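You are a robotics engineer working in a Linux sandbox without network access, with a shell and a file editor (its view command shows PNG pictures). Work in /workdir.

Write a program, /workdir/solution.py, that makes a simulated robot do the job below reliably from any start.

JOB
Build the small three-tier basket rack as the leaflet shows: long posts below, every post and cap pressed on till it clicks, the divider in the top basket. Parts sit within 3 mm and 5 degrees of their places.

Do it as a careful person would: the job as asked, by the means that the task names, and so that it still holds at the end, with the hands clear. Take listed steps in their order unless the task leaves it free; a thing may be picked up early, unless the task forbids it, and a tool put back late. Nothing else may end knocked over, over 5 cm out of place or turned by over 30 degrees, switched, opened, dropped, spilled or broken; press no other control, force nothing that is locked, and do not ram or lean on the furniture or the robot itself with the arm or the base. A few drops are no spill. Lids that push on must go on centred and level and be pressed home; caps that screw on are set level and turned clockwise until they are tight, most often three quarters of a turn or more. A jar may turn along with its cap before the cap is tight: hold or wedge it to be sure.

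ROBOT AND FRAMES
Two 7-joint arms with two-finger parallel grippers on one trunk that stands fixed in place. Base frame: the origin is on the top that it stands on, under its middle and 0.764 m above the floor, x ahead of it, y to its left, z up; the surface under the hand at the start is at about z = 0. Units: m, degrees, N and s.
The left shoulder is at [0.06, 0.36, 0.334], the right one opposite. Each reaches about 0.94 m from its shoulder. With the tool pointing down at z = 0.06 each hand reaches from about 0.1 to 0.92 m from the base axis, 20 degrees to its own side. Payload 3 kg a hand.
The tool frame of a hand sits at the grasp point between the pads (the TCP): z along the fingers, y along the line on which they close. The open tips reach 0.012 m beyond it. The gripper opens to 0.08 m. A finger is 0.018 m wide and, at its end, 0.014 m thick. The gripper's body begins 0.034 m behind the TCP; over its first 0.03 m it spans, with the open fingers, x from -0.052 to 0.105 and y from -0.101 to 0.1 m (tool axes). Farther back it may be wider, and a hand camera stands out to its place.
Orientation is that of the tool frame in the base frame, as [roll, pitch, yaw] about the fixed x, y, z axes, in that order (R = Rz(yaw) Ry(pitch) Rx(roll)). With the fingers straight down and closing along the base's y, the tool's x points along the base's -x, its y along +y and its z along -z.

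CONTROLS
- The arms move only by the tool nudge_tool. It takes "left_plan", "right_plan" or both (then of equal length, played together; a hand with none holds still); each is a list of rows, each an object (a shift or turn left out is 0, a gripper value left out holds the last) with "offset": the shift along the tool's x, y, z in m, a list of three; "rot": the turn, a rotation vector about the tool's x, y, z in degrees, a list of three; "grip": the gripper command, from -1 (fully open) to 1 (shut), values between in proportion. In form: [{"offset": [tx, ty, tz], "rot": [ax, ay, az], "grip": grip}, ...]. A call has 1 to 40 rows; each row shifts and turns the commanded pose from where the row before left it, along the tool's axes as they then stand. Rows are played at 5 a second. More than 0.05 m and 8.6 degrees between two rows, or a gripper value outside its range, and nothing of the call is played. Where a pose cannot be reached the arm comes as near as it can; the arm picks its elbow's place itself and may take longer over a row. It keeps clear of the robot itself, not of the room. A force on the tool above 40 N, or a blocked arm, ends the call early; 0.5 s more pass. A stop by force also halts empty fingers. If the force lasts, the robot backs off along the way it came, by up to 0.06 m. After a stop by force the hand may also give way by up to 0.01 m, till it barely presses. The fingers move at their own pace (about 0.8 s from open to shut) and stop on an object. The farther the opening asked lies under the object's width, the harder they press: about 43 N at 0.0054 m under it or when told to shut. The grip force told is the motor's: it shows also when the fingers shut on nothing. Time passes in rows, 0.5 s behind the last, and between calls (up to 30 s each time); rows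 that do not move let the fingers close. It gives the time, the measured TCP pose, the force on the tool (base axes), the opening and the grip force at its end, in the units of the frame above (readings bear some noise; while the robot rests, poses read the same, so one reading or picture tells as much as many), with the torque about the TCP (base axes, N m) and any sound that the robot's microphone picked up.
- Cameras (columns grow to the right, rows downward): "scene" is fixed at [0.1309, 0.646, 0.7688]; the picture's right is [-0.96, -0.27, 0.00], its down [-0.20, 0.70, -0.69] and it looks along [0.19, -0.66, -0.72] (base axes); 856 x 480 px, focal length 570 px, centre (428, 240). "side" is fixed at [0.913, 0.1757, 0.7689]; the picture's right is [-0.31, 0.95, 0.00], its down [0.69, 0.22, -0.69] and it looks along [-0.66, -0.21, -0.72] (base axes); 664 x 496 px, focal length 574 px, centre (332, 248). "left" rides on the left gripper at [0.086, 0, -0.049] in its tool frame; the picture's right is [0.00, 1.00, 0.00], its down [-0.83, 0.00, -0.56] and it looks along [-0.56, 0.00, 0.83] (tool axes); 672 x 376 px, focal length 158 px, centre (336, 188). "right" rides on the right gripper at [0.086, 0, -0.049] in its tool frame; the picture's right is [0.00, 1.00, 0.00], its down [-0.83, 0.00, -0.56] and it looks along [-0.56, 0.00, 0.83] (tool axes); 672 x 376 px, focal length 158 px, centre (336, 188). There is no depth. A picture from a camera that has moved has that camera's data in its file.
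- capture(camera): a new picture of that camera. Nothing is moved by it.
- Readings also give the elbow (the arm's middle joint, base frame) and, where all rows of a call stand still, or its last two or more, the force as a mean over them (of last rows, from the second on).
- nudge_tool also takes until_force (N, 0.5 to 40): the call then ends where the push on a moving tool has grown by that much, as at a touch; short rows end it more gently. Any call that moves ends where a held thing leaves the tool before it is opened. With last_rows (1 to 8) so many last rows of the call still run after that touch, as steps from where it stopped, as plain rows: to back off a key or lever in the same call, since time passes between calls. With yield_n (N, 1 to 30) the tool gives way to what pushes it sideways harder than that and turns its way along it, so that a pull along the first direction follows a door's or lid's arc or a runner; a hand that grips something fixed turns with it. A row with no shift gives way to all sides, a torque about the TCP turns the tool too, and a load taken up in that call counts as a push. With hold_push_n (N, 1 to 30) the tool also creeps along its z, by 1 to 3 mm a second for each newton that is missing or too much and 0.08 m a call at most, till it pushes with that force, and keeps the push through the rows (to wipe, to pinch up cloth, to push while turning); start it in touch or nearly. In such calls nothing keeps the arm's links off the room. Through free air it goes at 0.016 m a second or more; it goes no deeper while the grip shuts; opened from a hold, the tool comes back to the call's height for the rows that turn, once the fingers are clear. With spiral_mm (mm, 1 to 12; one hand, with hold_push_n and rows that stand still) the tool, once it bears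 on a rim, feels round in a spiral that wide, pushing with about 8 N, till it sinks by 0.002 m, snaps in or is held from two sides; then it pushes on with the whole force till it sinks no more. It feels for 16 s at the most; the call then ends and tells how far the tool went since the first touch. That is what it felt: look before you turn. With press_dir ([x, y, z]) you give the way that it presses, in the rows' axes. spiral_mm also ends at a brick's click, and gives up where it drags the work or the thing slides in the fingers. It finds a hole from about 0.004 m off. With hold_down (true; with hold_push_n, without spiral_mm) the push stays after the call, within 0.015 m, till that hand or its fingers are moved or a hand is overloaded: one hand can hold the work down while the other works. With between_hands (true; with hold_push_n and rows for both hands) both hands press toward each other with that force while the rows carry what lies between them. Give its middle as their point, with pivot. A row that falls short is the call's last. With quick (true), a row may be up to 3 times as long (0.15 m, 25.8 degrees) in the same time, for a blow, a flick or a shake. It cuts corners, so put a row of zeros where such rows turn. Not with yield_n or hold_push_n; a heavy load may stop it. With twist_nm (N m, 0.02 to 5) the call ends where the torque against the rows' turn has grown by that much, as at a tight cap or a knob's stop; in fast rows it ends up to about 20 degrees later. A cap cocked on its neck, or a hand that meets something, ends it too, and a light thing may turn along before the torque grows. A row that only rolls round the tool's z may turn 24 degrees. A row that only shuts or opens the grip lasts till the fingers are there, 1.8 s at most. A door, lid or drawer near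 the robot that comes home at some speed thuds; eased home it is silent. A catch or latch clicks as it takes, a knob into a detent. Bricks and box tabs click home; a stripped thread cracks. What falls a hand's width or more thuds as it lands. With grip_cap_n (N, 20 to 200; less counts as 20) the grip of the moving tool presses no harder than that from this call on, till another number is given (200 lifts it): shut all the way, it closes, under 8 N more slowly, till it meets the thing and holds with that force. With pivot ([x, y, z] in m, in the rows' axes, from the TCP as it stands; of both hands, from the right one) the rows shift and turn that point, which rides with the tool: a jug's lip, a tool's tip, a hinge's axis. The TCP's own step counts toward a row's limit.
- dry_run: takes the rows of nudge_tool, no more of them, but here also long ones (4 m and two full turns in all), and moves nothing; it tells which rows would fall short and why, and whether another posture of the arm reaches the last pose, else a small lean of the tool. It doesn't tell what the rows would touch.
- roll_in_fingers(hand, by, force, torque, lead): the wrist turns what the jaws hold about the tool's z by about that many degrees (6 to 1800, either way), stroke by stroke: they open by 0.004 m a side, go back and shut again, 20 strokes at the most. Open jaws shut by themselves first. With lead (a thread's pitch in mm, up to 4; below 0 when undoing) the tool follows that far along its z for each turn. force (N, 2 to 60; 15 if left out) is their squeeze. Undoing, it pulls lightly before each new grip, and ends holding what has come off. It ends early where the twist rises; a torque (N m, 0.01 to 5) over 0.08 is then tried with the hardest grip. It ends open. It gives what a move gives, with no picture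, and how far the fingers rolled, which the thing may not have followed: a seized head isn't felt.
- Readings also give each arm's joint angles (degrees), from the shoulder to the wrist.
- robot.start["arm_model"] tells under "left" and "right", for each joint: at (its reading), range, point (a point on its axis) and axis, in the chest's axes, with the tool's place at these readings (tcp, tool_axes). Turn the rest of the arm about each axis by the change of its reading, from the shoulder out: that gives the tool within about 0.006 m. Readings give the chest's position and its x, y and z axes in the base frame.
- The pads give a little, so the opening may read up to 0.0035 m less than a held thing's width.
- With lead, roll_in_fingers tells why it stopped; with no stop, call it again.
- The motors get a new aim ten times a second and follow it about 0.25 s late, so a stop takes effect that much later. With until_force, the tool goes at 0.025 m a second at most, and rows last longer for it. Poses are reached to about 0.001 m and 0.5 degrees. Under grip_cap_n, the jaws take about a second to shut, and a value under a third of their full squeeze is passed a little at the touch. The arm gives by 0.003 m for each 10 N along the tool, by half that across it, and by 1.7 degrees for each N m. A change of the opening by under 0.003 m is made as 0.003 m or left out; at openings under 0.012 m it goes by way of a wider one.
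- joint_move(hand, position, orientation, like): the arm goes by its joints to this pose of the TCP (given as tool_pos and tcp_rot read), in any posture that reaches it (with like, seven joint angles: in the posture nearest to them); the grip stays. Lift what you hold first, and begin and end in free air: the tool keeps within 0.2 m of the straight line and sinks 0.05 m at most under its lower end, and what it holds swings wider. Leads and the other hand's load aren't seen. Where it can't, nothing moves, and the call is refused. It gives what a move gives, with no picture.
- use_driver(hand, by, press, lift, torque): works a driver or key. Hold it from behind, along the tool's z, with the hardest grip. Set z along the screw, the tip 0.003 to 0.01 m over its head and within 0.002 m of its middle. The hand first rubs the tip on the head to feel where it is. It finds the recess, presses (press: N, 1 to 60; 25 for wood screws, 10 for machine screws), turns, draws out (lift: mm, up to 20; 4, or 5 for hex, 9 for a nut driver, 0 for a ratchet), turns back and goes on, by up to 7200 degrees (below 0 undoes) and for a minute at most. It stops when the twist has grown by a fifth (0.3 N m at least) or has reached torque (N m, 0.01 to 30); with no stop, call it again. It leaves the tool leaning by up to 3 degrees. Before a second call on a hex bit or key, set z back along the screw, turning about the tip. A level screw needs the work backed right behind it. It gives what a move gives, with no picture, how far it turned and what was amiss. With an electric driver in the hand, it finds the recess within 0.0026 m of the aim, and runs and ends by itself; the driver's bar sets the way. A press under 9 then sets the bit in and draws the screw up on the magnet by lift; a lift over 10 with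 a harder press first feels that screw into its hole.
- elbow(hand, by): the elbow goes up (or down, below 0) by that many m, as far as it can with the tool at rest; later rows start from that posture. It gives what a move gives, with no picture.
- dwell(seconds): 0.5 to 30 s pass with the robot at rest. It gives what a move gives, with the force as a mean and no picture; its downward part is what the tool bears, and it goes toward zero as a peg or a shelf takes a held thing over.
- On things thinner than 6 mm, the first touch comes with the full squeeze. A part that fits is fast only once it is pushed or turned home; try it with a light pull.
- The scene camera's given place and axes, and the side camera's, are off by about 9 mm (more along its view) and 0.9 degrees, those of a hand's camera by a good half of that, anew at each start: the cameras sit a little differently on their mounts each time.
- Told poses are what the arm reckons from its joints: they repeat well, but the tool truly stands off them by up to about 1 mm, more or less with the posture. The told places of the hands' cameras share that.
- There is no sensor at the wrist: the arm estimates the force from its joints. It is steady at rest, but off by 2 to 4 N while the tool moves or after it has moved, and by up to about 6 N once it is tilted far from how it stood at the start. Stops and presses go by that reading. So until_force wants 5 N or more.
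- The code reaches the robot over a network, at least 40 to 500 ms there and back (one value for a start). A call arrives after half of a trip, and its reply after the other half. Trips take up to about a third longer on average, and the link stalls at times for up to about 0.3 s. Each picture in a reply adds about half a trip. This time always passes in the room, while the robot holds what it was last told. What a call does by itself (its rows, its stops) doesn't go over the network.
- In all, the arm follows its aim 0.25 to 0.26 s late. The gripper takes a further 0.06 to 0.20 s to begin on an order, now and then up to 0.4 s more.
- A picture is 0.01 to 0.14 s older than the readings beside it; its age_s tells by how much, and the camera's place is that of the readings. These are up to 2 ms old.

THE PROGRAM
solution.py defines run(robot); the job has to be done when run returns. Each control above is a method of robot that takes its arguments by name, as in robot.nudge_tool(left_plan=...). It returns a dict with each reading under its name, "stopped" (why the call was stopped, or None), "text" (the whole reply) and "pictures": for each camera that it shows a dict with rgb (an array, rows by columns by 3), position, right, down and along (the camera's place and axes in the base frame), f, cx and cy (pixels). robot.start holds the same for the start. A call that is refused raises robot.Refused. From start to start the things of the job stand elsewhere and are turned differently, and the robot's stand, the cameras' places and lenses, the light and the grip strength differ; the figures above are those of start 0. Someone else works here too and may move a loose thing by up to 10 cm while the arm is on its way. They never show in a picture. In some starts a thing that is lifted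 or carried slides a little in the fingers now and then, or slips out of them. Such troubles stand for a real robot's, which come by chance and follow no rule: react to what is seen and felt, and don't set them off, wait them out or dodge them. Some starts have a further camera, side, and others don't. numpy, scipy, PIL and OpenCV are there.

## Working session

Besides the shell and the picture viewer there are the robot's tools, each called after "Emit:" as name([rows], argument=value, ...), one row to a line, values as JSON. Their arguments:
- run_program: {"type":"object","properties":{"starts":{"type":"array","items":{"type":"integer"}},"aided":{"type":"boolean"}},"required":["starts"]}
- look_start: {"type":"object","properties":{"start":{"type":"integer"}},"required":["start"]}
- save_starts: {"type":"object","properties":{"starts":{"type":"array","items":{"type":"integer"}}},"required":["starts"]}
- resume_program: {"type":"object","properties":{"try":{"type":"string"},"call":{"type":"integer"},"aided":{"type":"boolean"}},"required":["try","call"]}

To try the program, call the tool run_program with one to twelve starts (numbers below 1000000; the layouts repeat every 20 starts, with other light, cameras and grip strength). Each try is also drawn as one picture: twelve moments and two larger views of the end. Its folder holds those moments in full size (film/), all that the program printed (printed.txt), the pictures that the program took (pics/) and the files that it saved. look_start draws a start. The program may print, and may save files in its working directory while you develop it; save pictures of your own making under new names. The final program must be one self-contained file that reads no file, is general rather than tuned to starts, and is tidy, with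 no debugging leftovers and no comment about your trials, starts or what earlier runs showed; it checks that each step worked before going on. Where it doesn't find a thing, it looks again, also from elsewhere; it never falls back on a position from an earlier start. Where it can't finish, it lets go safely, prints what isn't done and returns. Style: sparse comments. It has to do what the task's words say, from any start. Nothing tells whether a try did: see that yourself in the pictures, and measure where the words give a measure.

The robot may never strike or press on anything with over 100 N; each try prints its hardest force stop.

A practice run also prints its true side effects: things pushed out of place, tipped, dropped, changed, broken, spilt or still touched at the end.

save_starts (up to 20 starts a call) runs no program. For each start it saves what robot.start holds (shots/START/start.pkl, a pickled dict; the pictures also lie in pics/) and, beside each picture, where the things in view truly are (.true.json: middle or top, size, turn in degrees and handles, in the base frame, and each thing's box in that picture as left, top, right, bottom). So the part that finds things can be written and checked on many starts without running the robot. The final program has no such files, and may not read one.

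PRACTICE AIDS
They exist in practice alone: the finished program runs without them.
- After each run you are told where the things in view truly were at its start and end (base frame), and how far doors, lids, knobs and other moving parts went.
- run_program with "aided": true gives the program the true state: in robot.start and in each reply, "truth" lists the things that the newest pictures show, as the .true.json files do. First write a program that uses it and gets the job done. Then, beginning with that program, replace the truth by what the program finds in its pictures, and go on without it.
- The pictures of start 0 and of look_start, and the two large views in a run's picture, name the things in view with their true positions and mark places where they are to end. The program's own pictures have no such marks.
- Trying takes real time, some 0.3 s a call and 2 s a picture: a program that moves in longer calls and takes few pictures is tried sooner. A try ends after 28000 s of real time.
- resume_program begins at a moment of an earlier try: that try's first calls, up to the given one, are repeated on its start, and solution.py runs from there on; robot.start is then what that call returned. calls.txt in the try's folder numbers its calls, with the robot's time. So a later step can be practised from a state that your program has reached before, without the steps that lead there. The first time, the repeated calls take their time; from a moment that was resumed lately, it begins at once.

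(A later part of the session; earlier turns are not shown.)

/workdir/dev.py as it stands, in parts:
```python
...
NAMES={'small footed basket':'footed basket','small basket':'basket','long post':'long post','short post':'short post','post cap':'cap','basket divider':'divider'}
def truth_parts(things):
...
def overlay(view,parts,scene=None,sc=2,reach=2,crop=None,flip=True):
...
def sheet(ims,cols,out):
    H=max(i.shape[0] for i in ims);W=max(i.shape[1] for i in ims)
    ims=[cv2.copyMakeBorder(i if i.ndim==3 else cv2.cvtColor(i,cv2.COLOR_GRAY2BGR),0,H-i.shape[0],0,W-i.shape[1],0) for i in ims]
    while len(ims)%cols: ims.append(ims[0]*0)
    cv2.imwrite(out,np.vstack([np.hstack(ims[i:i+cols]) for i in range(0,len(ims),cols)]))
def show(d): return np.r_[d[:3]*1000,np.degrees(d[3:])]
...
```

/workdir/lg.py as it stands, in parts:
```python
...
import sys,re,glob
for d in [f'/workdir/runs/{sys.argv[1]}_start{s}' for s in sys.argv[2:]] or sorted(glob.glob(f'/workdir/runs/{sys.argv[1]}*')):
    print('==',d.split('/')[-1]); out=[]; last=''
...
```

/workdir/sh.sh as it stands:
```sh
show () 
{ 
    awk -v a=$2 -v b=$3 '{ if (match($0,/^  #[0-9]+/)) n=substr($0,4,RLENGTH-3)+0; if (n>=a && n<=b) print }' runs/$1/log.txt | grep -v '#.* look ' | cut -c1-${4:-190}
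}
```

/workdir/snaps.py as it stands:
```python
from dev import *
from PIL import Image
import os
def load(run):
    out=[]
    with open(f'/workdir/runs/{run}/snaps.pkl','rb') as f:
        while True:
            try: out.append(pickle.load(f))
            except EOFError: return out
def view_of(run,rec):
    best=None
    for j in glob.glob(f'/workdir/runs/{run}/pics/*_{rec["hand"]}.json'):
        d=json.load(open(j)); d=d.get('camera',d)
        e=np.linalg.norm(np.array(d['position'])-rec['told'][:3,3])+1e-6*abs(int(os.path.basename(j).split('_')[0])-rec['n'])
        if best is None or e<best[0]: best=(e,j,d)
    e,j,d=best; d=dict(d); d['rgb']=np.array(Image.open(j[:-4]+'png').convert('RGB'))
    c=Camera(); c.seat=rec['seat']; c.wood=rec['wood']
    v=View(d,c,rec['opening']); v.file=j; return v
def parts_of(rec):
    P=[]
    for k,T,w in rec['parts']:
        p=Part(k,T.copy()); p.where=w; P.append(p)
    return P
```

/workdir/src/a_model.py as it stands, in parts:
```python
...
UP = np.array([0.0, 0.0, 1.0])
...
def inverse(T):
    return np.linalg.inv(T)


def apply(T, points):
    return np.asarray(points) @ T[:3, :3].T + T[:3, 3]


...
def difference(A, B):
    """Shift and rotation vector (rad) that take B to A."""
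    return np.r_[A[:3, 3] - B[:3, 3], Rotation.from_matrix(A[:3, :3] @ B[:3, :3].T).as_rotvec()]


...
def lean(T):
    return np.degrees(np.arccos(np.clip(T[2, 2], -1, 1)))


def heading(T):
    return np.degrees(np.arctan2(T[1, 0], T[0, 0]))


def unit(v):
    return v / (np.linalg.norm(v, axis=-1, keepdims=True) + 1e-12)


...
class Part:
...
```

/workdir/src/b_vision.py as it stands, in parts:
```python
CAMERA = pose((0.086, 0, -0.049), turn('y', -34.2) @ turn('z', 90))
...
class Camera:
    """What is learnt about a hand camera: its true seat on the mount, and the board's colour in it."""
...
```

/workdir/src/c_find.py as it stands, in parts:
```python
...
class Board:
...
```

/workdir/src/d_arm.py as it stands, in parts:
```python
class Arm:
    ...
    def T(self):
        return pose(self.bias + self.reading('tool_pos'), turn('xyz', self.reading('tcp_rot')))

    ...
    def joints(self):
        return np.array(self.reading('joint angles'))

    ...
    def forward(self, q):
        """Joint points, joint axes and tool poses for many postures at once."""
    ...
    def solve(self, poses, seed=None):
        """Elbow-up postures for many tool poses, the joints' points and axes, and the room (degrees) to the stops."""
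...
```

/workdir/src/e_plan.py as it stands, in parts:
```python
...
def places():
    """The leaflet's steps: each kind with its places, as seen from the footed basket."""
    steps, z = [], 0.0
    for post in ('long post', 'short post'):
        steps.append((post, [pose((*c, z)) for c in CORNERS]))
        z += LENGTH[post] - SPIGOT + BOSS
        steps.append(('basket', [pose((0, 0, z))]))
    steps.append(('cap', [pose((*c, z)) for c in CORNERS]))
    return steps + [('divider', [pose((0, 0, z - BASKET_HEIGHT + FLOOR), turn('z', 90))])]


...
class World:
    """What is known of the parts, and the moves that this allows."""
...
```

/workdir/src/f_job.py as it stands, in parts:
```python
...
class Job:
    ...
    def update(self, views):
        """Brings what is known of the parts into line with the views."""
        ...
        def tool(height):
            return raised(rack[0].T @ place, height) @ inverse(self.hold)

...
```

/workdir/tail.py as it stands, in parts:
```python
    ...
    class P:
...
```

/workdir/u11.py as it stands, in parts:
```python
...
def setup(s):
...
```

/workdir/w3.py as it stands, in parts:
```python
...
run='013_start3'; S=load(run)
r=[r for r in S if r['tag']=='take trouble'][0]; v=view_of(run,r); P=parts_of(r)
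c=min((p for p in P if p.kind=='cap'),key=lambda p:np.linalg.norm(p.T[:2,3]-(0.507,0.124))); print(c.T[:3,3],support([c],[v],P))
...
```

```bash
cd /workdir && cat > sv.py <<'E'
# python3 sv.py RUN call call ... : overlays of the snapshots nearest to these calls
from snaps import *
run=sys.argv[1]; R=load(run); ims=[]
for c in map(int,sys.argv[2:]):
    r=min((r for r in R if r['tag'] in('sight','take trouble','mount','take','stand','update','update trouble')),key=lambda r:abs(r['n']-c)); v=view_of(run,r); P=parts_of(r)
    im=overlay(v,P,P,sc=2); cv2.putText(im,f"{r['n']} {r['tag']}",(5,25),0,0.8,(0,255,255),2); ims.append(im[100:,200:-200] if 0 else im)
    if r['truth']:
        F=[p for p in truth_parts(r['truth']) if p.kind=='footed basket']
        if F: print(r['n'],r['tag'],'rack est',(P[0].T[:3,3]*1000).round(1),round(heading(P[0].T),1),'true',F[0].T[:3,3]*1000,heading(F[0].T))
sheet([i[:,172:-172] for i in ims],2,'v/a.png')
E
python3 sv.py 016_start9 257 259 270 300
```

```text
257 sight rack est [306.7  21.8  60.1] 90.7 true [310.  21.  60.] -89.00000000000001
259 sight rack est [303.7  22.5  60.1] 90.8 true [310.  21.  60.] -89.00000000000001
270 sight rack est [303.7  22.5  60. ] 90.8 true [310.  21.  60.] -89.00000000000001
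301 sight rack est [311.2  20.9  60. ] 90.5 true [310.  21.  60.] -89.00000000000001
```

View /workdir/v/a.png

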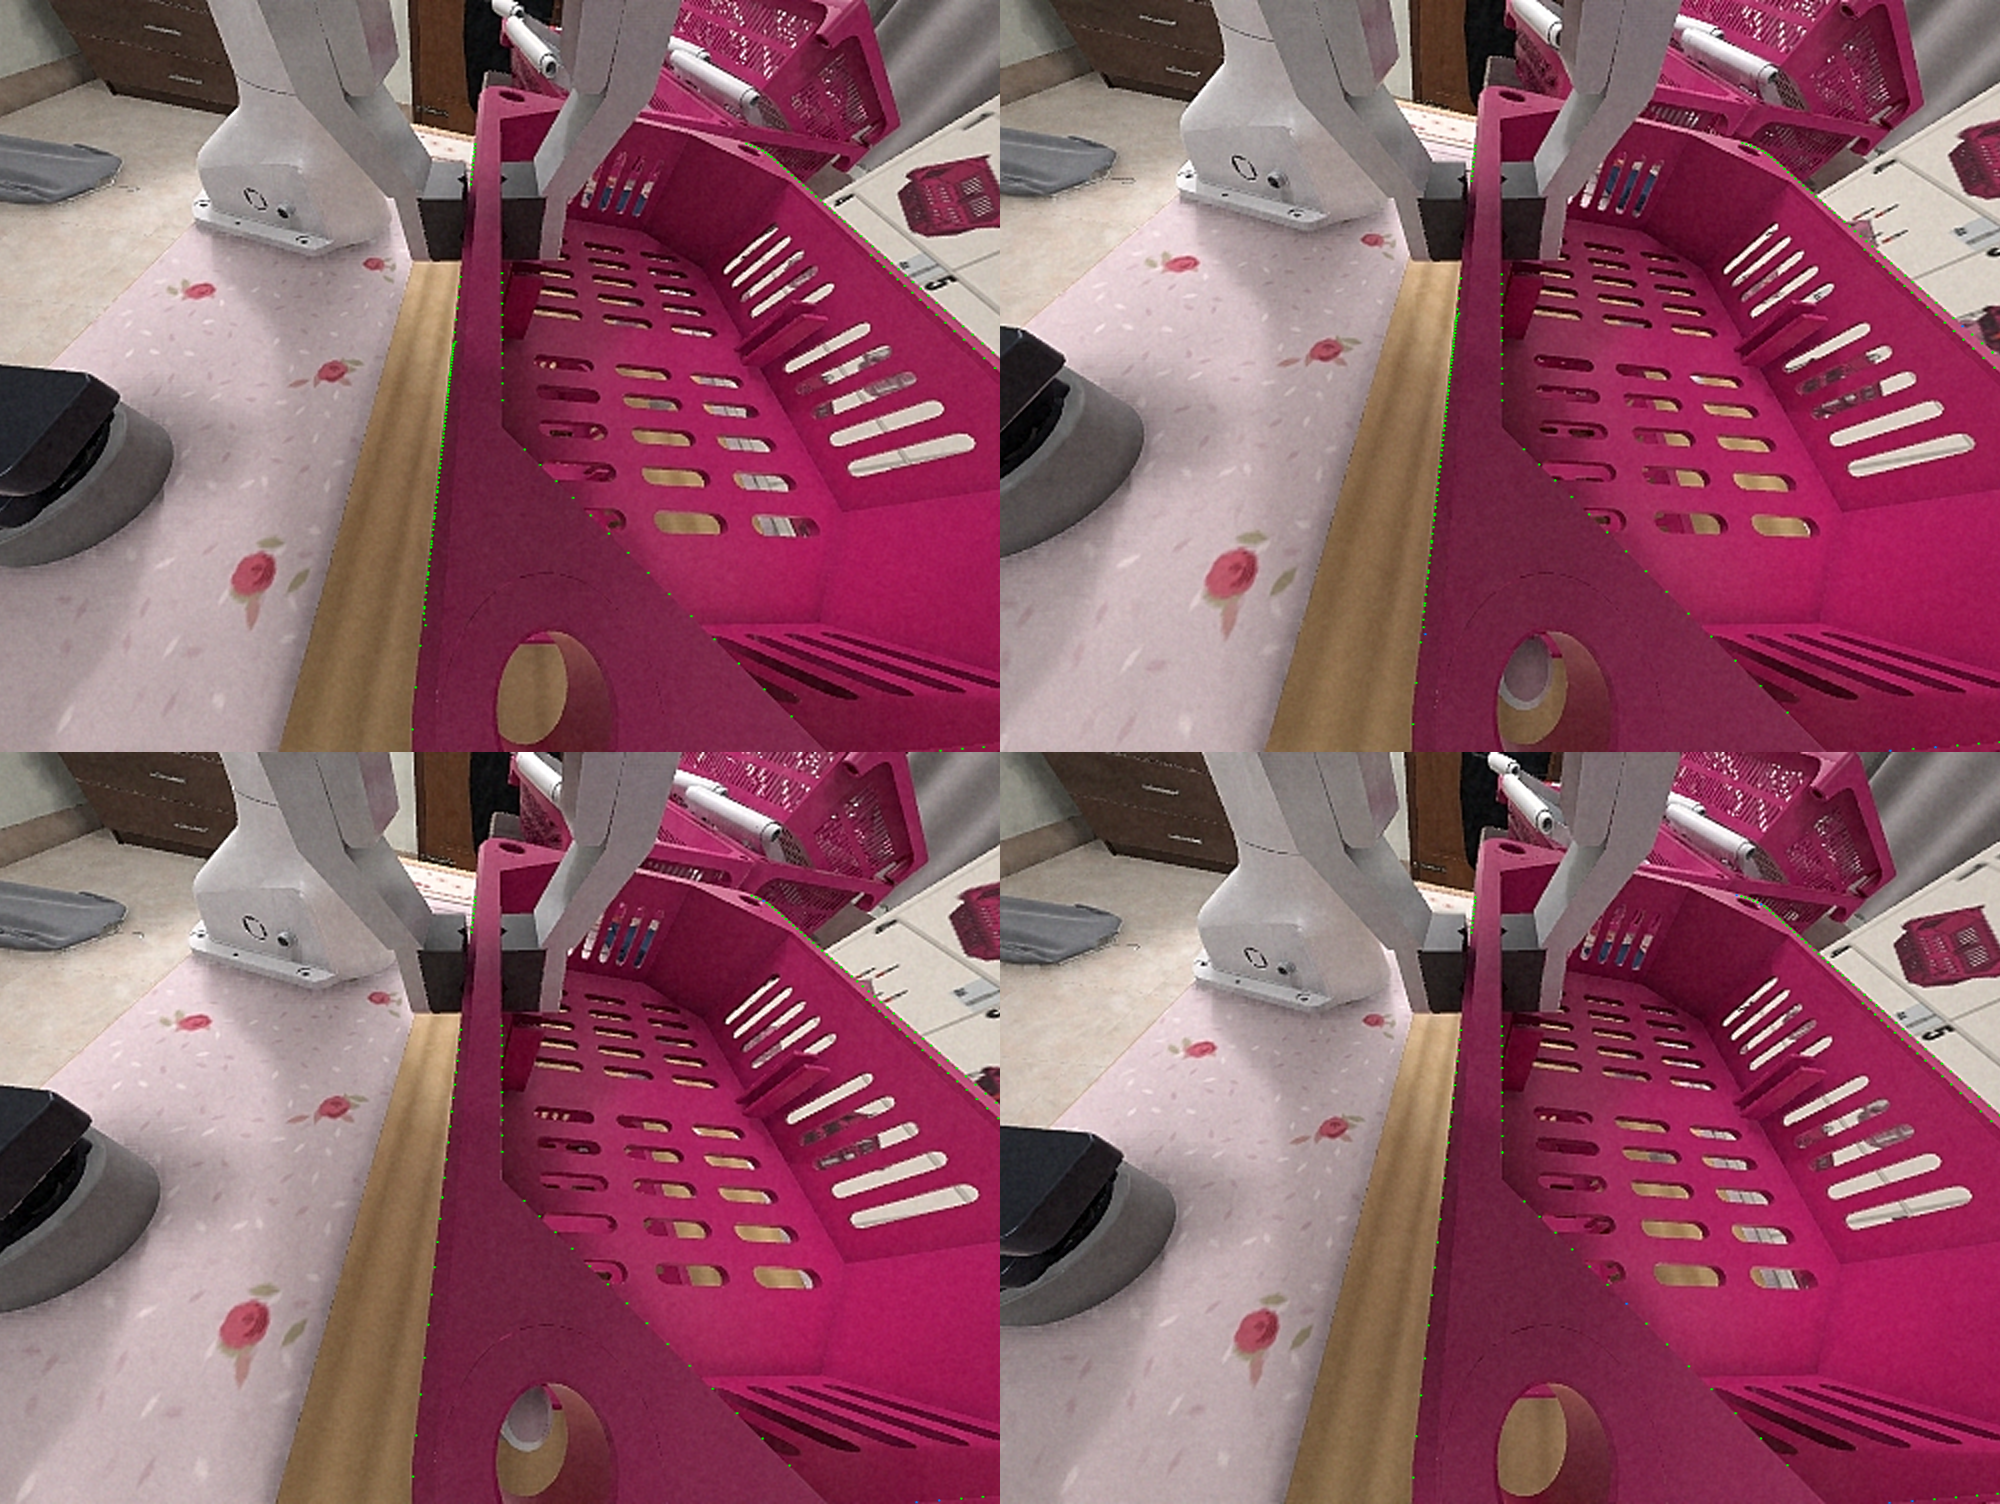

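```bash
cd /workdir && cat > sh_.py <<'E'
# held part: estimate against truth for sight snapshots
from snaps import *
run=sys.argv[1]; a,b=int(sys.argv[2]),int(sys.argv[3]); ims=[]
for r in load(run):
    if r['tag']=='sight' and a<=r['n']<=b:
        P=parts_of(r); h=[p for p in P if p.where=='held'][0]; tool=r['told']@inverse(CAMERA)
        t=min((t for t in r['truth'] if NAMES.get(t['name'])==h.kind),key=lambda t:np.linalg.norm(np.array(t['centre'])-h.middle))
        F=[t for t in r['truth'] if 'footed' in t['name']]
        print(r['n'],'tool',(tool[:3,3]*1000).round(1),'est',(h.middle*1000).round(1),round(lean(h.T),1),'true',t['centre'],t['tilt'],t['foot_top_z'],'rack',(P[0].T[:3,3]*1000).round(1),round(heading(P[0].T),1),F and (F[0]['centre'],F[0]['yaw'],F[0]['tilt']))
        if len(ims)<4: v=view_of(run,r); ims.append(overlay(v,P,P,sc=4,crop=(apply(h.T,(0,0,0.03)),75)))
sheet(ims,4,'v/a.png')
E
python3 sh_.py 016_start0 368 450; python3 sh_.py 016_start1 143 240; cp v/a.png v/b.png;  python3 sh_.py 016_start0 368 450 >/dev/null; python3 -c "
import cv2,numpy as np
a=np.vstack([cv2.imread('v/a.png'),cv2.imread('v/b.png')]); cv2.imwrite('v/a.png',cv2.resize(a,None,fx=.75,fy=.75,interpolation=cv2.INTER_AREA))"
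```

```text
371 tool [362.2 110.  231.3] est [362.7 111.1 218.6] 1.2 true [0.362, 0.11, 0.216] 0 [0.175, 0.257] rack [309.9  21.7  58.7] 90.7 ([0.31, 0.02, 0.041], -89.0, 0)
382 tool [363.7 106.4 238.2] est [364.  107.8 226.8] 2.4 true [0.364, 0.106, 0.223] 1 [0.181, 0.264] rack [309.9  22.   59. ] 90.7 ([0.31, 0.02, 0.041], -89.0, 0)
404 tool [362.4 110.  231. ] est [363.2 110.9 220. ] 0.7 true [0.362, 0.109, 0.216] 2 [0.174, 0.257] rack [310.9  22.1  60. ] 91.2 ([0.31, 0.021, 0.041], -89.0, 0)
426 tool [259.8 -66.8 231.4] est [258.5 -66.2 220.4] 1.0 true [0.259, -0.068, 0.216] 2 [0.174, 0.257] rack [311.4  22.4  60.4] 91.5 ([0.311, 0.021, 0.041], -89.0, 0)
444 tool [259.3 -66.9 229.5] est [257.8 -66.7 218.3] 1.1 true [0.259, -0.068, 0.214] 3 [0.172, 0.255] rack [311.6  22.3  60.3] 91.6 ([0.311, 0.021, 0.041], -88.0, 0)
156 tool [ 249.5 -139.8  160. ] est [ 249.  -140.9  137.4] 0.2 true [0.25, -0.14, 0.136] 1 [0.084, 0.187] rack [305.9 -54.4  59.6] 89.4 ([0.306, -0.055, 0.041], -91.0, 0)
167 tool [ 249.7 -139.8  165.7] est [ 249.  -140.8  143. ] 0.5 true [0.25, -0.14, 0.141] 0 [0.09, 0.192] rack [306.1 -54.1  59.4] 89.3 ([0.307, -0.055, 0.041], -91.0, 0)
176 tool [ 251.2 -138.9  165.2] est [ 250.4 -140.2  142.8] 0.2 true [0.251, -0.139, 0.141] 1 [0.09, 0.192] rack [306.3 -53.9  59.6] 89.3 ([0.307, -0.055, 0.041], -91.0, 0)
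187 tool [ 250.3 -140.6  165.1] est [ 249.5 -141.8  142.8] 0.5 true [0.251, -0.141, 0.141] 0 [0.09, 0.192] rack [306.2 -54.1  59.3] 89.4 ([0.307, -0.055, 0.041], -91.0, 0)
195 tool [ 251.4 -137.9  167.2] est [ 250.5 -139.4  145.2] 0.4 true [0.251, -0.138, 0.143] 0 [0.092, 0.194] rack [306.4 -53.8  59.4] 89.4 ([0.307, -0.055, 0.041], -91.0, 0)
200 tool [ 249.7 -137.8  166.3] est [ 248.7 -139.8  144.3] 0.5 true [0.25, -0.138, 0.142] 1 [0.091, 0.193] rack [306.3 -54.1  59.4] 89.3 ([0.307, -0.054, 0.041], -91.0, 0)
211 tool [ 251.5 -139.1  166.1] est [ 250.3 -140.9  142.7] 1.1 true [0.252, -0.139, 0.142] 1 [0.091, 0.193] rack [306.2 -54.   59.4] 89.4 ([0.307, -0.054, 0.041], -91.0, 0)
217 tool [ 250.4 -140.6  140.6] est [ 249.1 -142.8  116. ] 0.5 true [0.25, -0.141, 0.116] 2 [0.065, 0.168] rack [304.5 -55.7  57.4] 90.2 ([0.305, -0.056, 0.041], -90.0, 0)
219 tool [ 250.3 -140.4  160.4] est [ 249.1 -142.6  135.8] 0.6 true [0.25, -0.141, 0.136] 2 [0.085, 0.188] rack [304.6 -55.1  59.4] 90.2 ([0.305, -0.056, 0.041], -90.0, 0)
```

View /workdir/v/a.png

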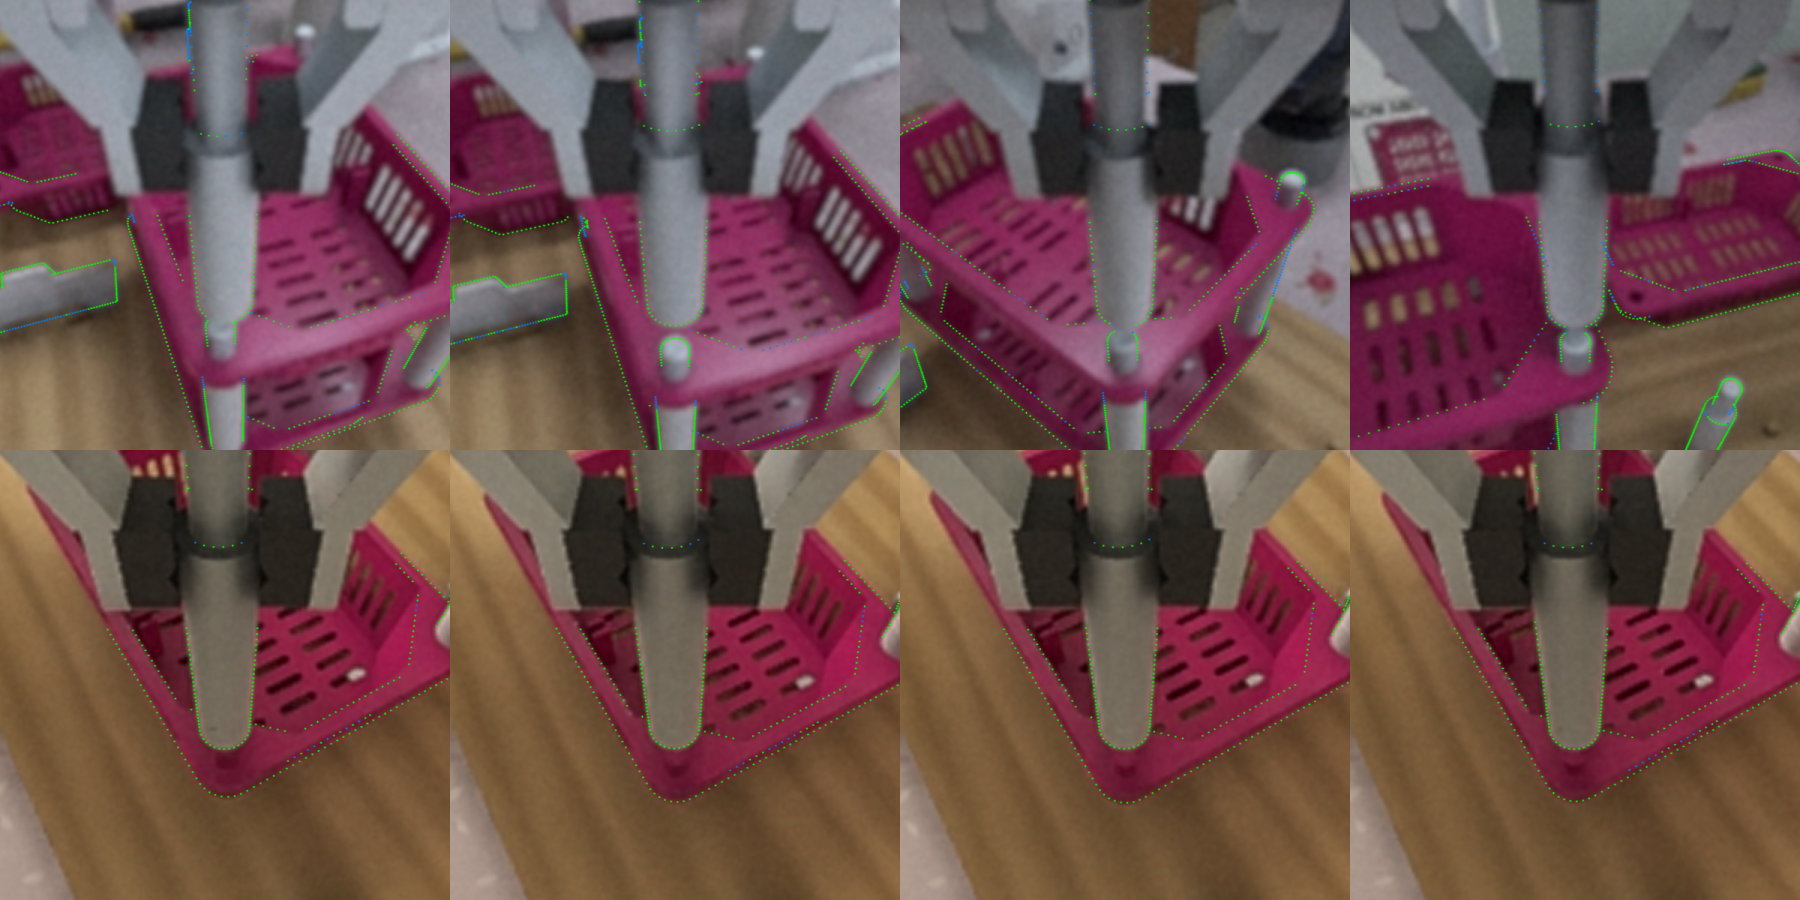

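```bash
cd /workdir && cat > sl.py <<'E'
# true slide of held parts between take and each sight
from snaps import *
def true_local(r):
    P=parts_of(r); h=[p for p in P if p.where=='held']
    if not h or not r['truth']: return
    h=h[0]; tool=r['told']@inverse(CAMERA); c=[t for t in r['truth'] if NAMES.get(t['name'])==h.kind]
    if not c: return
    t=min(c,key=lambda t:np.linalg.norm(np.array(t['centre'])-h.middle)); return h,t,tool
for s in sys.argv[2:]:
    out=[]; hold=None
    for r in load(f'{sys.argv[1]}_start{s}'):
        if r['tag']=='take': hold=r['hold']; first=True
        if r['tag']=='sight' and hold is not None and first:
            x=true_local(r)
            if not x: continue
            h,t,tool=x; q=Part(h.kind,tool@hold); d=(np.array(t['centre'])-q.middle)@tool[:3,:3]*1000; e=(np.array(t['centre'])-h.middle)@tool[:3,:3]*1000; first=False
            out.append(f"{r['n']}{h.kind[0]}{d.round().astype(int).tolist()}t{t['tilt']}".replace(' ','')+('!%s'%e.round().astype(int) if abs(e).max()>1.6 else ''))
    print(s,' '.join(out))
E
python3 sl.py 016 0 1 2 3 4 5 6 7 8 9 10 11; . ./sh.sh; show 016_start7 697 706 170; python3 lg.py 016 8 11 | grep -A12 divider | cut -c1-170; show 016_start0 224 241 150 | cut -c1-220
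```

```text
0 75l[0,0,0]t0 101l[0,0,0]t0 121l[0,0,1]t0 149l[1,0,1]t0 255b[1,1,2]t1 336s[-1,1,1]t1 371s[-1,0,2]t0![-1  0  3]
1 78l[0,0,0]t1 106l[0,-1,1]t0 130l[1,0,2]t0![0 0 2] 156l[-1,0,2]t1
2 79l[0,1,0]t0 103l[-1,1,0]t1 125l[0,0,0]t0 149l[2,1,-1]t0![ 1  1 -2] 232b[-1,0,0]t0 342s[0,-1,0]t1 372s[1,0,0]t0 405s[1,1,1]t0 433s[0,0,0]t0 504b[-1,1,0]t1
3 98l[1,0,0]t0 119l[0,0,1]t1 147l[-1,-1,0]t1
4 97l[0,0,1]t1 131l[1,0,0]t1 155l[-1,-1,0]t1![ 0  0 -2] 183l[1,0,1]t0 274b[0,-1,1]t1 361s[0,0,0]t0 394s[0,-1,0]t0 427s[2,0,-1]t0![ 2  0 -2] 456s[-1,0,0]t0 493b[-1,-1,0]t0 518c[-1,-1,0]t1 552c[1,0,-1]t1 584c[1,-1,1]t0 631c[0,-1,0]t0 665d[-1,0,0]t0
5 121l[0,0,0]t1 227l[0,0,0]t1 249l[0,0,0]t1
6 119l[0,-1,1]t1![ 0 -2  0] 179l[0,0,0]t0![ 0  0 -2] 220l[0,-1,1]t0
7 122l[0,0,0]t0 171l[0,-1,1]t1![0 0 3] 191l[0,1,0]t0 211l[0,0,0]t1 300b[0,1,1]t0 367s[0,1,0]t0 414s[0,1,0]t0 449s[0,-1,-1]t1 488s[0,0,0]t0 539b[-1,2,-1]t1 564c[0,1,-1]t0 589c[1,1,0]t1 624c[-1,1,1]t1 668c[-1,1,2]t0
8 127l[0,0,1]t0 147l[1,0,1]t1 167l[-1,0,0]t1 188l[2,-1,1]t1 274b[1,-1,1]t0 394s[0,1,1]t0 426s[-1,1,0]t1 451s[0,0,0]t0 484s[-2,0,-1]t0 517b[-1,-1,0]t0 541c[0,0,0]t0 594c[1,0,-1]t0 635c[0,-1,0]t0 665c[-1,1,0]t0 752d[-1,-1,3]t1![-1 -1  3]
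9 102l[1,0,0]t0 128l[1,0,0]t1 151l[-1,-1,-1]t0 176l[1,-1,0]t0 257b[-1,0,0]t0
10 103l[0,0,1]t0 123l[-1,0,1]t0 149l[2,0,1]t1![2 0 1] 178l[0,0,1]t0 260b[0,-1,1]t0 309s[-1,-1,0]t1 336s[0,1,0]t0 381s[2,-1,0]t0![ 2 -1 -1] 414s[-1,-1,2]t0 452b[-1,-1,1]t0 494c[0,0,-1]t0 529c[0,1,-1]t0 564c[1,0,1]t0 604c[0,-1,0]t0 639d[0,-1,1]t0
11 117l[-1,-1,1]t1 145l[-1,0,1]t1 171l[0,0,1]t1 198l[1,0,0]t1 282b[0,2,1]t0 354s[0,1,1]t0 389s[-1,0,1]t1 423s[1,-1,0]t0 457s[-1,0,1]t0 490b[-1,1,0]t0 536c[1,1,0]t0 571c[0,1,0]t0 603c[2,1,0]t0 652c[-1,0,0]t0 739d[0,-1,3]t0![-1 -1  3]
  #697 t1075 l4 [ 243.4 -150.9  278.5] F[ 0.5 -0.7 -0.7] w27.4   
  mounted cap clicked True off [-0.1  0.9  1.   0.4  0.8 -0. ] share 0.44 rack [302.  -66.3  60.8] 88.6
take divider [ 445.5 -120.3   36.4] left cost 2.4 yaw -180 pitch 10
  #700 t1080 l17 [ 446.1 -120.1  264.2] F[-1.4 -0.9 -0.3] w16.3  [  72   21  -26  102   18   67 -141] 
  #701 t1083 l7 [ 445.8 -120.5   88.3] F[-1.1 -1.1 -0.1] w16.3   
  #703 t1084 l1 [ 445.6 -119.8   81.1] F[-0.9 -1.6 -0.1] w16.3   
  #704 t1086 l5 [ 447.3 -123.1   67.8] F[-0.8  0.7 -0.3] w16.3 u9  the left forearm leant on something, up to 24 N
  #705 t1087 l1 [ 447.9 -124.3   68.6] F[-1.2  0.5 -0.5] w16.3   the left forearm leant on something, up to 46 N | hardest press of base, trunk or arm so far: 39 N | stop
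TROUBLE in take: the left hand met something
back_off 
  #706 t1088 l4 [ 447.8 -123.4  107.4] F[ 0.7 -1.3 -1.1] w16.3   the left forearm leant on something, up to 5 N | hardest press of base, trunk or arm so far: 39 N | stops
#684 take divider L c3.4 [#692 stopped in row 1 (left hand): the arm was blocked (forearm on something outside);] 
#692 TROUBLE in take: the left hand met something upd missing [] 
#702 take divider L c4.8 [#710 stopped in row 1 (left hand): the arm was blocked (forearm on something outside);] 
#710 TROUBLE in take: the left hand met something upd missing [] 
#720 take divider L c5.0 [#729 stopped in row 1 (left hand): the arm was blocked (forearm on something outside);] 
#729 TROUBLE in take: the left hand met something upd missing [] 
#739 take divider L c6.0 s s s ok [-0.3  0.4  0.4  0.5  0.1  0. ] share 0.11
end ['  #770 t1058 l']
== 016_start11
upd missing [] 
#67 take cap R c1.2 stand 
#84 take cap L c3.6 
#90 TROUBLE in take: the cap is no longer where it was upd missing [] 
#100 take long post R c1.9 s s ok 
#131 take long post R c2.0 s s ok 
#155 take long post R c2.6 s s ok 
#181 take long post R c3.1 s s ok 
#212 press_pair *snap *snap 
#241 press_pair *snap *snap 
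--
#669 take divider L c3.3 [#678 stopped in row 1 (left hand): the arm was blocked (forearm on something outside);] 
#678 TROUBLE in take: the left hand met something upd missing [] 
#687 take divider L c5.0 [#695 stopped in row 1 (left hand): the arm was blocked (forearm on something outside);] 
#695 TROUBLE in take: the left hand met something upd missing [] 
#705 take divider L c5.3 [#715 stopped in row 1 (left hand): the arm was blocked (forearm on something outside);] 
#715 TROUBLE in take: the left hand met something upd missing [] 
#725 take divider L c6.2 s s s s s s ok [ 0.2  0.   0.8  0.  -0.4 -0.1] share 0.09
end ['  #783 t1114 l']
  #225 t299 r1 [346.9 264.5  73.6] F[-0.9 -2.4  0.7] w29.9   
  #226 t301 r5 [346.7 264.9  54.7] F[-0.9 -1.3  1.6] w29.9 u9  
  #227 t302 r1 [346.6 264.9  54.7] F[-0.8 -1.1  1.9] w8.7   
  #228 t303 r3 [347.3 264.3  85.3] F[0.2 0.  1.2] w0.0   stopped in row 3 (right hand): the held thing left the tool; the commanded pose is now the me
  #229 t304 r1 [346.4 265.4  85. ] F[ 0.1 -0.2  1.1] w0.0   
mount 
  #231 t307 r14 [245.6  19.7 244.2] F[1.4 0.2 0.2] w0.0  [ 30 -20  37 152   4  40 -27] 
  #232 t308 r2 [245.1  20.7 222.7] F[ 1.  -0.2  0.5] w0.0   
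TROUBLE in sight: the basket is not in the fingers
TROUBLE in mount: the basket is not in the fingers
back_off 
  #233 t310 r4 [245.7  20.1 263.2] F[ 1.2 -0.6  0.5] w0.0   
  #235 t315 r19 [315.6  19.3 179.6] F[-0.1 -1.   0. ] w79.5  [  7  -1  49 145   2  36  85] 
  #238 t319 r18 [316.6  19.5 178.8] F[-0.4 -1.3  1.1] w79.5  [ 10   0  46 145   1  36 -35] 
  #241 t324 r18 [316.4  19.4 178.8] F[-0.3  0.2  1.4] w79.5  [  13    0   43  145    1   36 -155] 
```

```bash
cd /workdir && ls runs/016_start7/film runs/016_start8/film | head -40 | tr '\n' ' '; grep -h "leant" runs/016*/log.txt | cut -c1-130 | head -30; python3 - <<'E'
from snaps import *
for run in ('016_start7','016_start8','016_start11','016_start4','016_start10'):
    for i,r in enumerate(load(run)):
        if r['to_do'] and r['to_do'][0][0]=='divider' and r['tag'].startswith('take'):
            P=parts_of(r); print(run,i,r['tag'],r['calls'],r['n'],'rack',(P[0].T[:2,3]*1000).round(), [t['centre'] for t in r['truth'] if 'footed' in t['name']])
E
```

```text
runs/016_start7/film: 00_0s.png 01_35s.png 02_86s.png 03_145s.png 04_204s.png 05_284s.png 06_436s.png 07_598s.png 08_740s.png 09_868s.png 10_1067s.png 11_1197s.png  runs/016_start8/film: 00_0s.png 01_43s.png 02_82s.png 03_120s.png 04_178s.png 05_255s.png 06_358s.png 07_492s.png 08_683s.png 09_802s.png 10_937s.png 11_1058s.png   #628 t889 l1 [444.3 199.4  54.7] F[ 0.2 -0.6 -0.2] w27.4   the left forearm leant on something, up to 37 N | hardest press of ba
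  #629 t890 l1 [445.4 199.2  55.1] F[ 0.3 -0.1 -0.6] w27.4   the left forearm leant on something, up to 45 N | hardest press of ba
  #630 t891 l4 [444.3 199.5  94.3] F[ 0.3 -0.9 -0.4] w27.4   the left forearm leant on something, up to 8 N | hardest press of bas
  #677 t958 l5 [453.8 -35.9  68.4] F[-0.2  0.   0.6] w15.8 u9  the left forearm leant on something, up to 34 N | hardest press of 
  #678 t959 l1 [453.7 -35.9  68.9] F[0.2 0.3 0.5] w15.8   the left forearm leant on something, up to 55 N | hardest press of base,
  #679 t960 l4 [453.1 -35.1 108.3] F[ 0.7 -0.1 -0.3] w15.8   the left forearm leant on something, up to 5 N | hardest press of bas
  #694 t985 l5 [454.2 -35.6  67.9] F[ 0.6  0.  -0.4] w16.6 u9  the left forearm leant on something, up to 27 N | hardest press of 
  #695 t986 l1 [454.4 -36.8  68.4] F[ 0.2 -0.2 -1.2] w16.6   the left forearm leant on something, up to 52 N | hardest press of ba
  #696 t988 l4 [453.9 -36.  108. ] F[0.3 1.  0.4] w16.6   the left forearm leant on something, up to 5 N | hardest press of base, 
  #714 t1016 l8 [427.6 -35.5  55.2] F[-0.3 -0.5 -0.5] w16.2 u9  the left forearm leant on something, up to 25 N | hardest press of
  #715 t1017 l1 [428.  -36.3  55.8] F[-0.4 -0.3 -0.4] w16.2   the left forearm leant on something, up to 45 N | hardest press of b
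  #716 t1019 l4 [427.3 -35.4  95.1] F[ 0.8  0.  -1.1] w16.2   the left forearm leant on something, up to 5 N | hardest press of ba
  #704 t1086 l5 [ 447.3 -123.1   67.8] F[-0.8  0.7 -0.3] w16.3 u9  the left forearm leant on something, up to 24 N
  #705 t1087 l1 [ 447.9 -124.3   68.6] F[-1.2  0.5 -0.5] w16.3   the left forearm leant on something, up to 46 N | hardest press o
  #706 t1088 l4 [ 447.8 -123.4  107.4] F[ 0.7 -1.3 -1.1] w16.3   the left forearm leant on something, up to 5 N | hardest press of
  #721 t1116 l5 [ 447.5 -122.9   67.6] F[-1.6 -0.7  0.1] w15.6 u9  the left forearm leant on something, up to 21 N | hardest press
  #722 t1118 l1 [ 447.9 -123.3   68.7] F[-1.1 -1.4 -0.4] w15.6   the left forearm leant on something, up to 42 N | hardest press o
  #723 t1119 l4 [ 447.2 -123.1  107.9] F[-0.8 -0.6 -1.5] w15.6   the left forearm leant on something, up to 5 N | hardest press of
  #741 t1151 l8 [ 417.5 -121.2   53.5] F[-1.7  0.5  0.9] w16.6 u9  the left forearm leant on something, up to 11 N | hardest press
  #742 t1152 l1 [ 417.9 -121.8   53.4] F[-2.2  0.4  0.6] w16.6   the left forearm leant on something, up to 21 N | hardest press o
  #743 t1153 l1 [ 417.4 -120.9   53.3] F[-0.8 -0.8  0.5] w16.6   the left forearm leant on something, up to 29 N | hardest press o
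  #744 t1154 l1 [ 417.1 -121.4   53.2] F[-1.1 -0.9  0.3] w16.6   the left forearm leant on something, up to 37 N | hardest press o
  #745 t1155 l1 [ 418.3 -121.7   53.4] F[-2.1 -1.4 -0.3] w16.6   the left forearm leant on something, up to 41 N | hardest press o
  #746 t1157 l4 [ 417.5 -120.5   92.7] F[-1.4 -1.2 -1.1] w16.6   the left forearm leant on something, up to 4 N | hardest press of
  #761 t1185 l5 [ 448.3 -123.5   67.8] F[-1.1 -0.5 -0.3] w16.3 u9  the left forearm leant on something, up to 21 N | hardest press
  #762 t1186 l1 [ 448.9 -121.7   67.7] F[-0.2 -2.5 -0.9] w16.3   the left forearm leant on something, up to 38 N | hardest press o
  #763 t1187 l1 [ 449.4 -123.    68.6] F[-0.5 -1.6 -1.1] w16.3   the left forearm leant on something, up to 45 N | hardest press o
  #765 t1195 l32 [403.  620.4 498.6] F[-0.1 -1.2 -1.7] w16.3  [  8 -29 -35 117 -16  88   8] the left forearm leant on something, u
  #691 t934 l5 [453.3 -43.7  68.5] F[ 2.4  2.4 -0.7] w15.8 u9  the left forearm leant on something, up to 30 N
  #692 t935 l1 [453.7 -42.9  68.7] F[ 2.4  2.1 -0.5] w15.8   the left forearm leant on something, up to 44 N | hardest press of ba
016_start7 102 take trouble 705 702 rack [302. -66.] [[0.302, -0.067, 0.041]]
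016_start7 105 take trouble 722 719 rack [303. -66.] [[0.302, -0.067, 0.041]]
016_start7 108 take trouble 745 738 rack [303. -66.] [[0.303, -0.067, 0.041]]
016_start7 111 take trouble 763 759 rack [303. -66.] [[0.302, -0.067, 0.041]]
016_start8 104 take trouble 692 689 rack [309.  19.] [[0.31, 0.018, 0.041]]
016_start8 107 take trouble 710 707 rack [309.  18.] [[0.309, 0.018, 0.041]]
016_start8 110 take trouble 729 725 rack [309.  18.] [[0.309, 0.018, 0.041]]
016_start8 113 take 748 744 rack [308.  19.] [[0.309, 0.018, 0.041]]
016_start11 95 take trouble 678 674 rack [308.  27.] [[0.31, 0.026, 0.041]]
016_start11 98 take trouble 695 692 rack [310.  26.] [[0.31, 0.026, 0.041]]
016_start11 101 take trouble 715 712 rack [309.  27.] [[0.309, 0.026, 0.041]]
016_start11 104 take 735 730 rack [309.  27.] [[0.309, 0.026, 0.041]]
016_start4 91 take 661 657 rack [308.  22.] [[0.308, 0.021, 0.041]]
016_start10 88 take 634 628 rack [313.  21.] [[0.312, 0.021, 0.041]]
```

```bash
cd /workdir && . ./sh.sh; show 016_start11 618 634 190 | cut -c1-150; cat > fa.py <<'E'
from snaps import *
def world_of(r):
    st=pickle.load(open('shots/0/start.pkl','rb'))
    class L: reply=st
    arms=[]
    for d in r['arms']:
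        a=Arm.__new__(Arm); vars(a).update(d); a.link=L; a.camera=Camera(); vars(a.camera).update(d['camera']); arms.append(a)
    w=World(arms); w.board=Board.__new__(Board); vars(w.board).update(r['board']); w.to_do=r['to_do']
    for (k,T,where),x in zip(r['parts'],r['extra']):
        p=Part(k,T.copy()); vars(p).update(x); p.where=where; (w.rack if where=='rack' else w.loose).append(p)
    return w
if __name__=='__main__':
  for run,i in (('016_start7',102),('016_start8',104),('016_start11',95),('016_start4',91),('016_start10',88)):
    r=load(run)[i]; w=world_of(r); T=r['told']@inverse(CAMERA); T[2,3]=0.068 if 'trouble' in r['tag'] else 0.061; a=w.arms[0]
    q,J,A,room=a.solve([T]); print(run,'leaflet',show(difference(w.board.leaflet,np.eye(4))).round(),'q',q[0].round())
    R=w.room()
    for n,p in (('wrist',J[0,4]),('j7',J[0,6]),('heel',T[:3,3]-0.207*T[:3,2]),('fore.3',J[0,4]*.7+J[0,3]*.3)):
        print('   ',n,(p*1000).round(),'to parts',round(R.tree.query(p)[0]*1000),'to leaflet',round(-apply(inverse(w.board.leaflet),p)[0]*1000))
E
python3 fa.py
```

```text
  #618 t874 l1 [256.5 -60.9 237.1] F[-1.1 -1.3 26. ] w17.3   
  #619 t875 l1 [256.6 -60.7 236.2] F[-2.1 -1.8 25.8] w17.3   heard: snap
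let_go 
  #620 t876 l1 [256.3 -60.5 236.5] F[ 0.3 -0.1  3.7] w17.3   
  #621 t877 l1 [256.3 -60.  235.1] F[1.  0.  0.4] w27.4   
  #622 t878 l4 [256.5 -60.4 276.9] F[-0.2 -0.1 -0.5] w27.4   
  mounted cap clicked True off [ 0.7  0.4  0.6 -1.1 -0.5  0. ] share 0.31 rack [308.5  29.1  61. ] 91.5
take cap [439.1 202.   20. ] left cost 4.0 yaw 20 pitch -10
  #625 t886 l27 [438.8 201.7 265.4] F[0.6 0.3 0. ] w27.4  [  9 -15  11 144  10  59  34] 
  #626 t888 l7 [440.2 202.4  59. ] F[-0.9  0.9  0.5] w27.4   
  #628 t889 l1 [444.3 199.4  54.7] F[ 0.2 -0.6 -0.2] w27.4   the left forearm leant on something, up to 37 N | hardest press of base, trunk or arm so 
  #629 t890 l1 [445.4 199.2  55.1] F[ 0.3 -0.1 -0.6] w27.4   the left forearm leant on something, up to 45 N | hardest press of base, trunk or arm so 
TROUBLE in take: the left hand met something
back_off 
  #630 t891 l4 [444.3 199.5  94.3] F[ 0.3 -0.9 -0.4] w27.4   the left forearm leant on something, up to 8 N | hardest press of base, trunk or arm so f
  #632 t893 l6 [397.2 200.2 219.2] F[ 0.3 -1.   0.6] w79.9   hardest press of base, trunk or arm so far: 45 N | stops so far: 1
016_start7 leaflet [537. -58.   0.  -1.  31.   2.] q [  38.   37.   12.  107.    0.   43. -132.]
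    wrist [424. -54. 282.] to parts 83 to leaflet 244
    j7 [ 463. -120.  166.] to parts 96 to leaflet 152
    heel [ 482. -119.  272.] to parts 125 to leaflet 192
    fore.3 [372.  19. 358.] to parts 116 to leaflet 325
016_start8 leaflet [532.  20.   0.   1.  30.  -2.] q [  34.   30.   11.  120.    2.   39. -138.]
    wrist [419.  19. 283.] to parts 77 to leaflet 239
    j7 [466. -39. 166.] to parts 91 to leaflet 139
    heel [485. -39. 272.] to parts 120 to leaflet 175
    fore.3 [366.  80. 369.] to parts 129 to leaflet 330
016_start11 leaflet [539.  26.   0.   0.  26.  -0.] q [  33.   29.   11.  120.    2.   38. -140.]
    wrist [421.  26. 284.] to parts 79 to leaflet 231
    j7 [468. -31. 167.] to parts 93 to leaflet 136
    heel [487. -31. 272.] to parts 121 to leaflet 166
    fore.3 [367.  86. 370.] to parts 130 to leaflet 317
016_start4 leaflet [534.  19.   0.   0.  32.   0.] q [  34.   32.   10.  116.    7.   44. -142.]
    wrist [436.  14. 279.] to parts 85 to leaflet 230
    j7 [476. -38. 158.] to parts 98 to leaflet 132
    heel [503. -39. 261.] to parts 135 to leaflet 163
    fore.3 [380.  75. 363.] to parts 126 to leaflet 321
016_start10 leaflet [530.  20.   0.   0.  34.   0.] q [  34.   32.   10.  116.    7.   44. -143.]
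    wrist [436.  13. 279.] to parts 82 to leaflet 234
    j7 [476. -40. 158.] to parts 97 to leaflet 133
    heel [504. -40. 261.] to parts 132 to leaflet 168
    fore.3 [380.  74. 363.] to parts 124 to leaflet 327
```

View /workdir/runs/016_start8/film/10_937s.png

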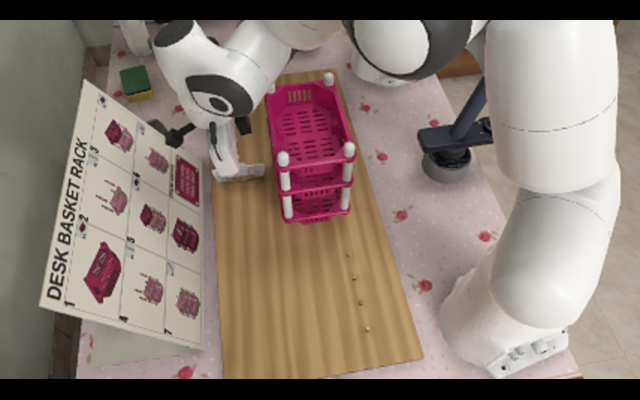

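```bash
cd /workdir && cat > wr.py <<'E'
from u11 import *
ims=[]
for s,cam in ((0,'scene'),(0,'side'),(5,'scene'),(7,'scene')):
    st=pickle.load(open(f'shots/{s}/start.pkl','rb')); arms,P,F,b=setup(s); p=st['pictures'].get(cam)
    if p is None: continue
    im=np.ascontiguousarray(p['rgb'][...,::-1]); R=np.array([p['right'],p['down'],p['along']])
    for a in arms:
        J,A,tp,tR=a.forward(a.joints[None]); J,A=J[0],A[0]; w=J[4]; back=unit(J[3]-w); side=A[5]
        if s==0 and cam=='scene': print(a.name,'axis6',side,'right-hand side',np.cross(-back,UP),'J',J.round(3).tolist())
        heel=tp[0]-0.207*tR[0][:,2]
        for c,col in ((w,(0,255,0)),(w+side*0.08,(0,0,255)),(w-side*0.08,(255,0,0)),(heel,(0,255,255))):
            l=R@(c-p['position']); 
            if l[2]>0.05: cv2.circle(im,tuple((l[:2]/l[2]*p['f']+(p['cx'],p['cy'])).astype(int)),int(0.054/l[2]*p['f']),col,1,cv2.LINE_AA)
    ims.append(im)
sheet(ims,2,'v/a.png')
E
python3 wr.py
```

```text
left axis6 [0.18 0.98 0.  ] right-hand side [-0.18 -0.97  0.  ] J [[0.06, 0.36, 0.334], [0.06, 0.36, 0.334], [-0.103, 0.383, 0.604], [-0.034, 0.369, 0.647], [0.346, 0.297, 0.576], [0.346, 0.297, 0.576], [0.432, 0.281, 0.469]]
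right axis6 [-0.27  0.96  0.  ] right-hand side [ 0.26 -0.92  0.  ] J [[0.06, -0.36, 0.334], [0.06, -0.36, 0.334], [0.039, -0.364, 0.649], [0.118, -0.341, 0.655], [0.479, -0.238, 0.54], [0.479, -0.238, 0.54], [0.564, -0.214, 0.433]]
```

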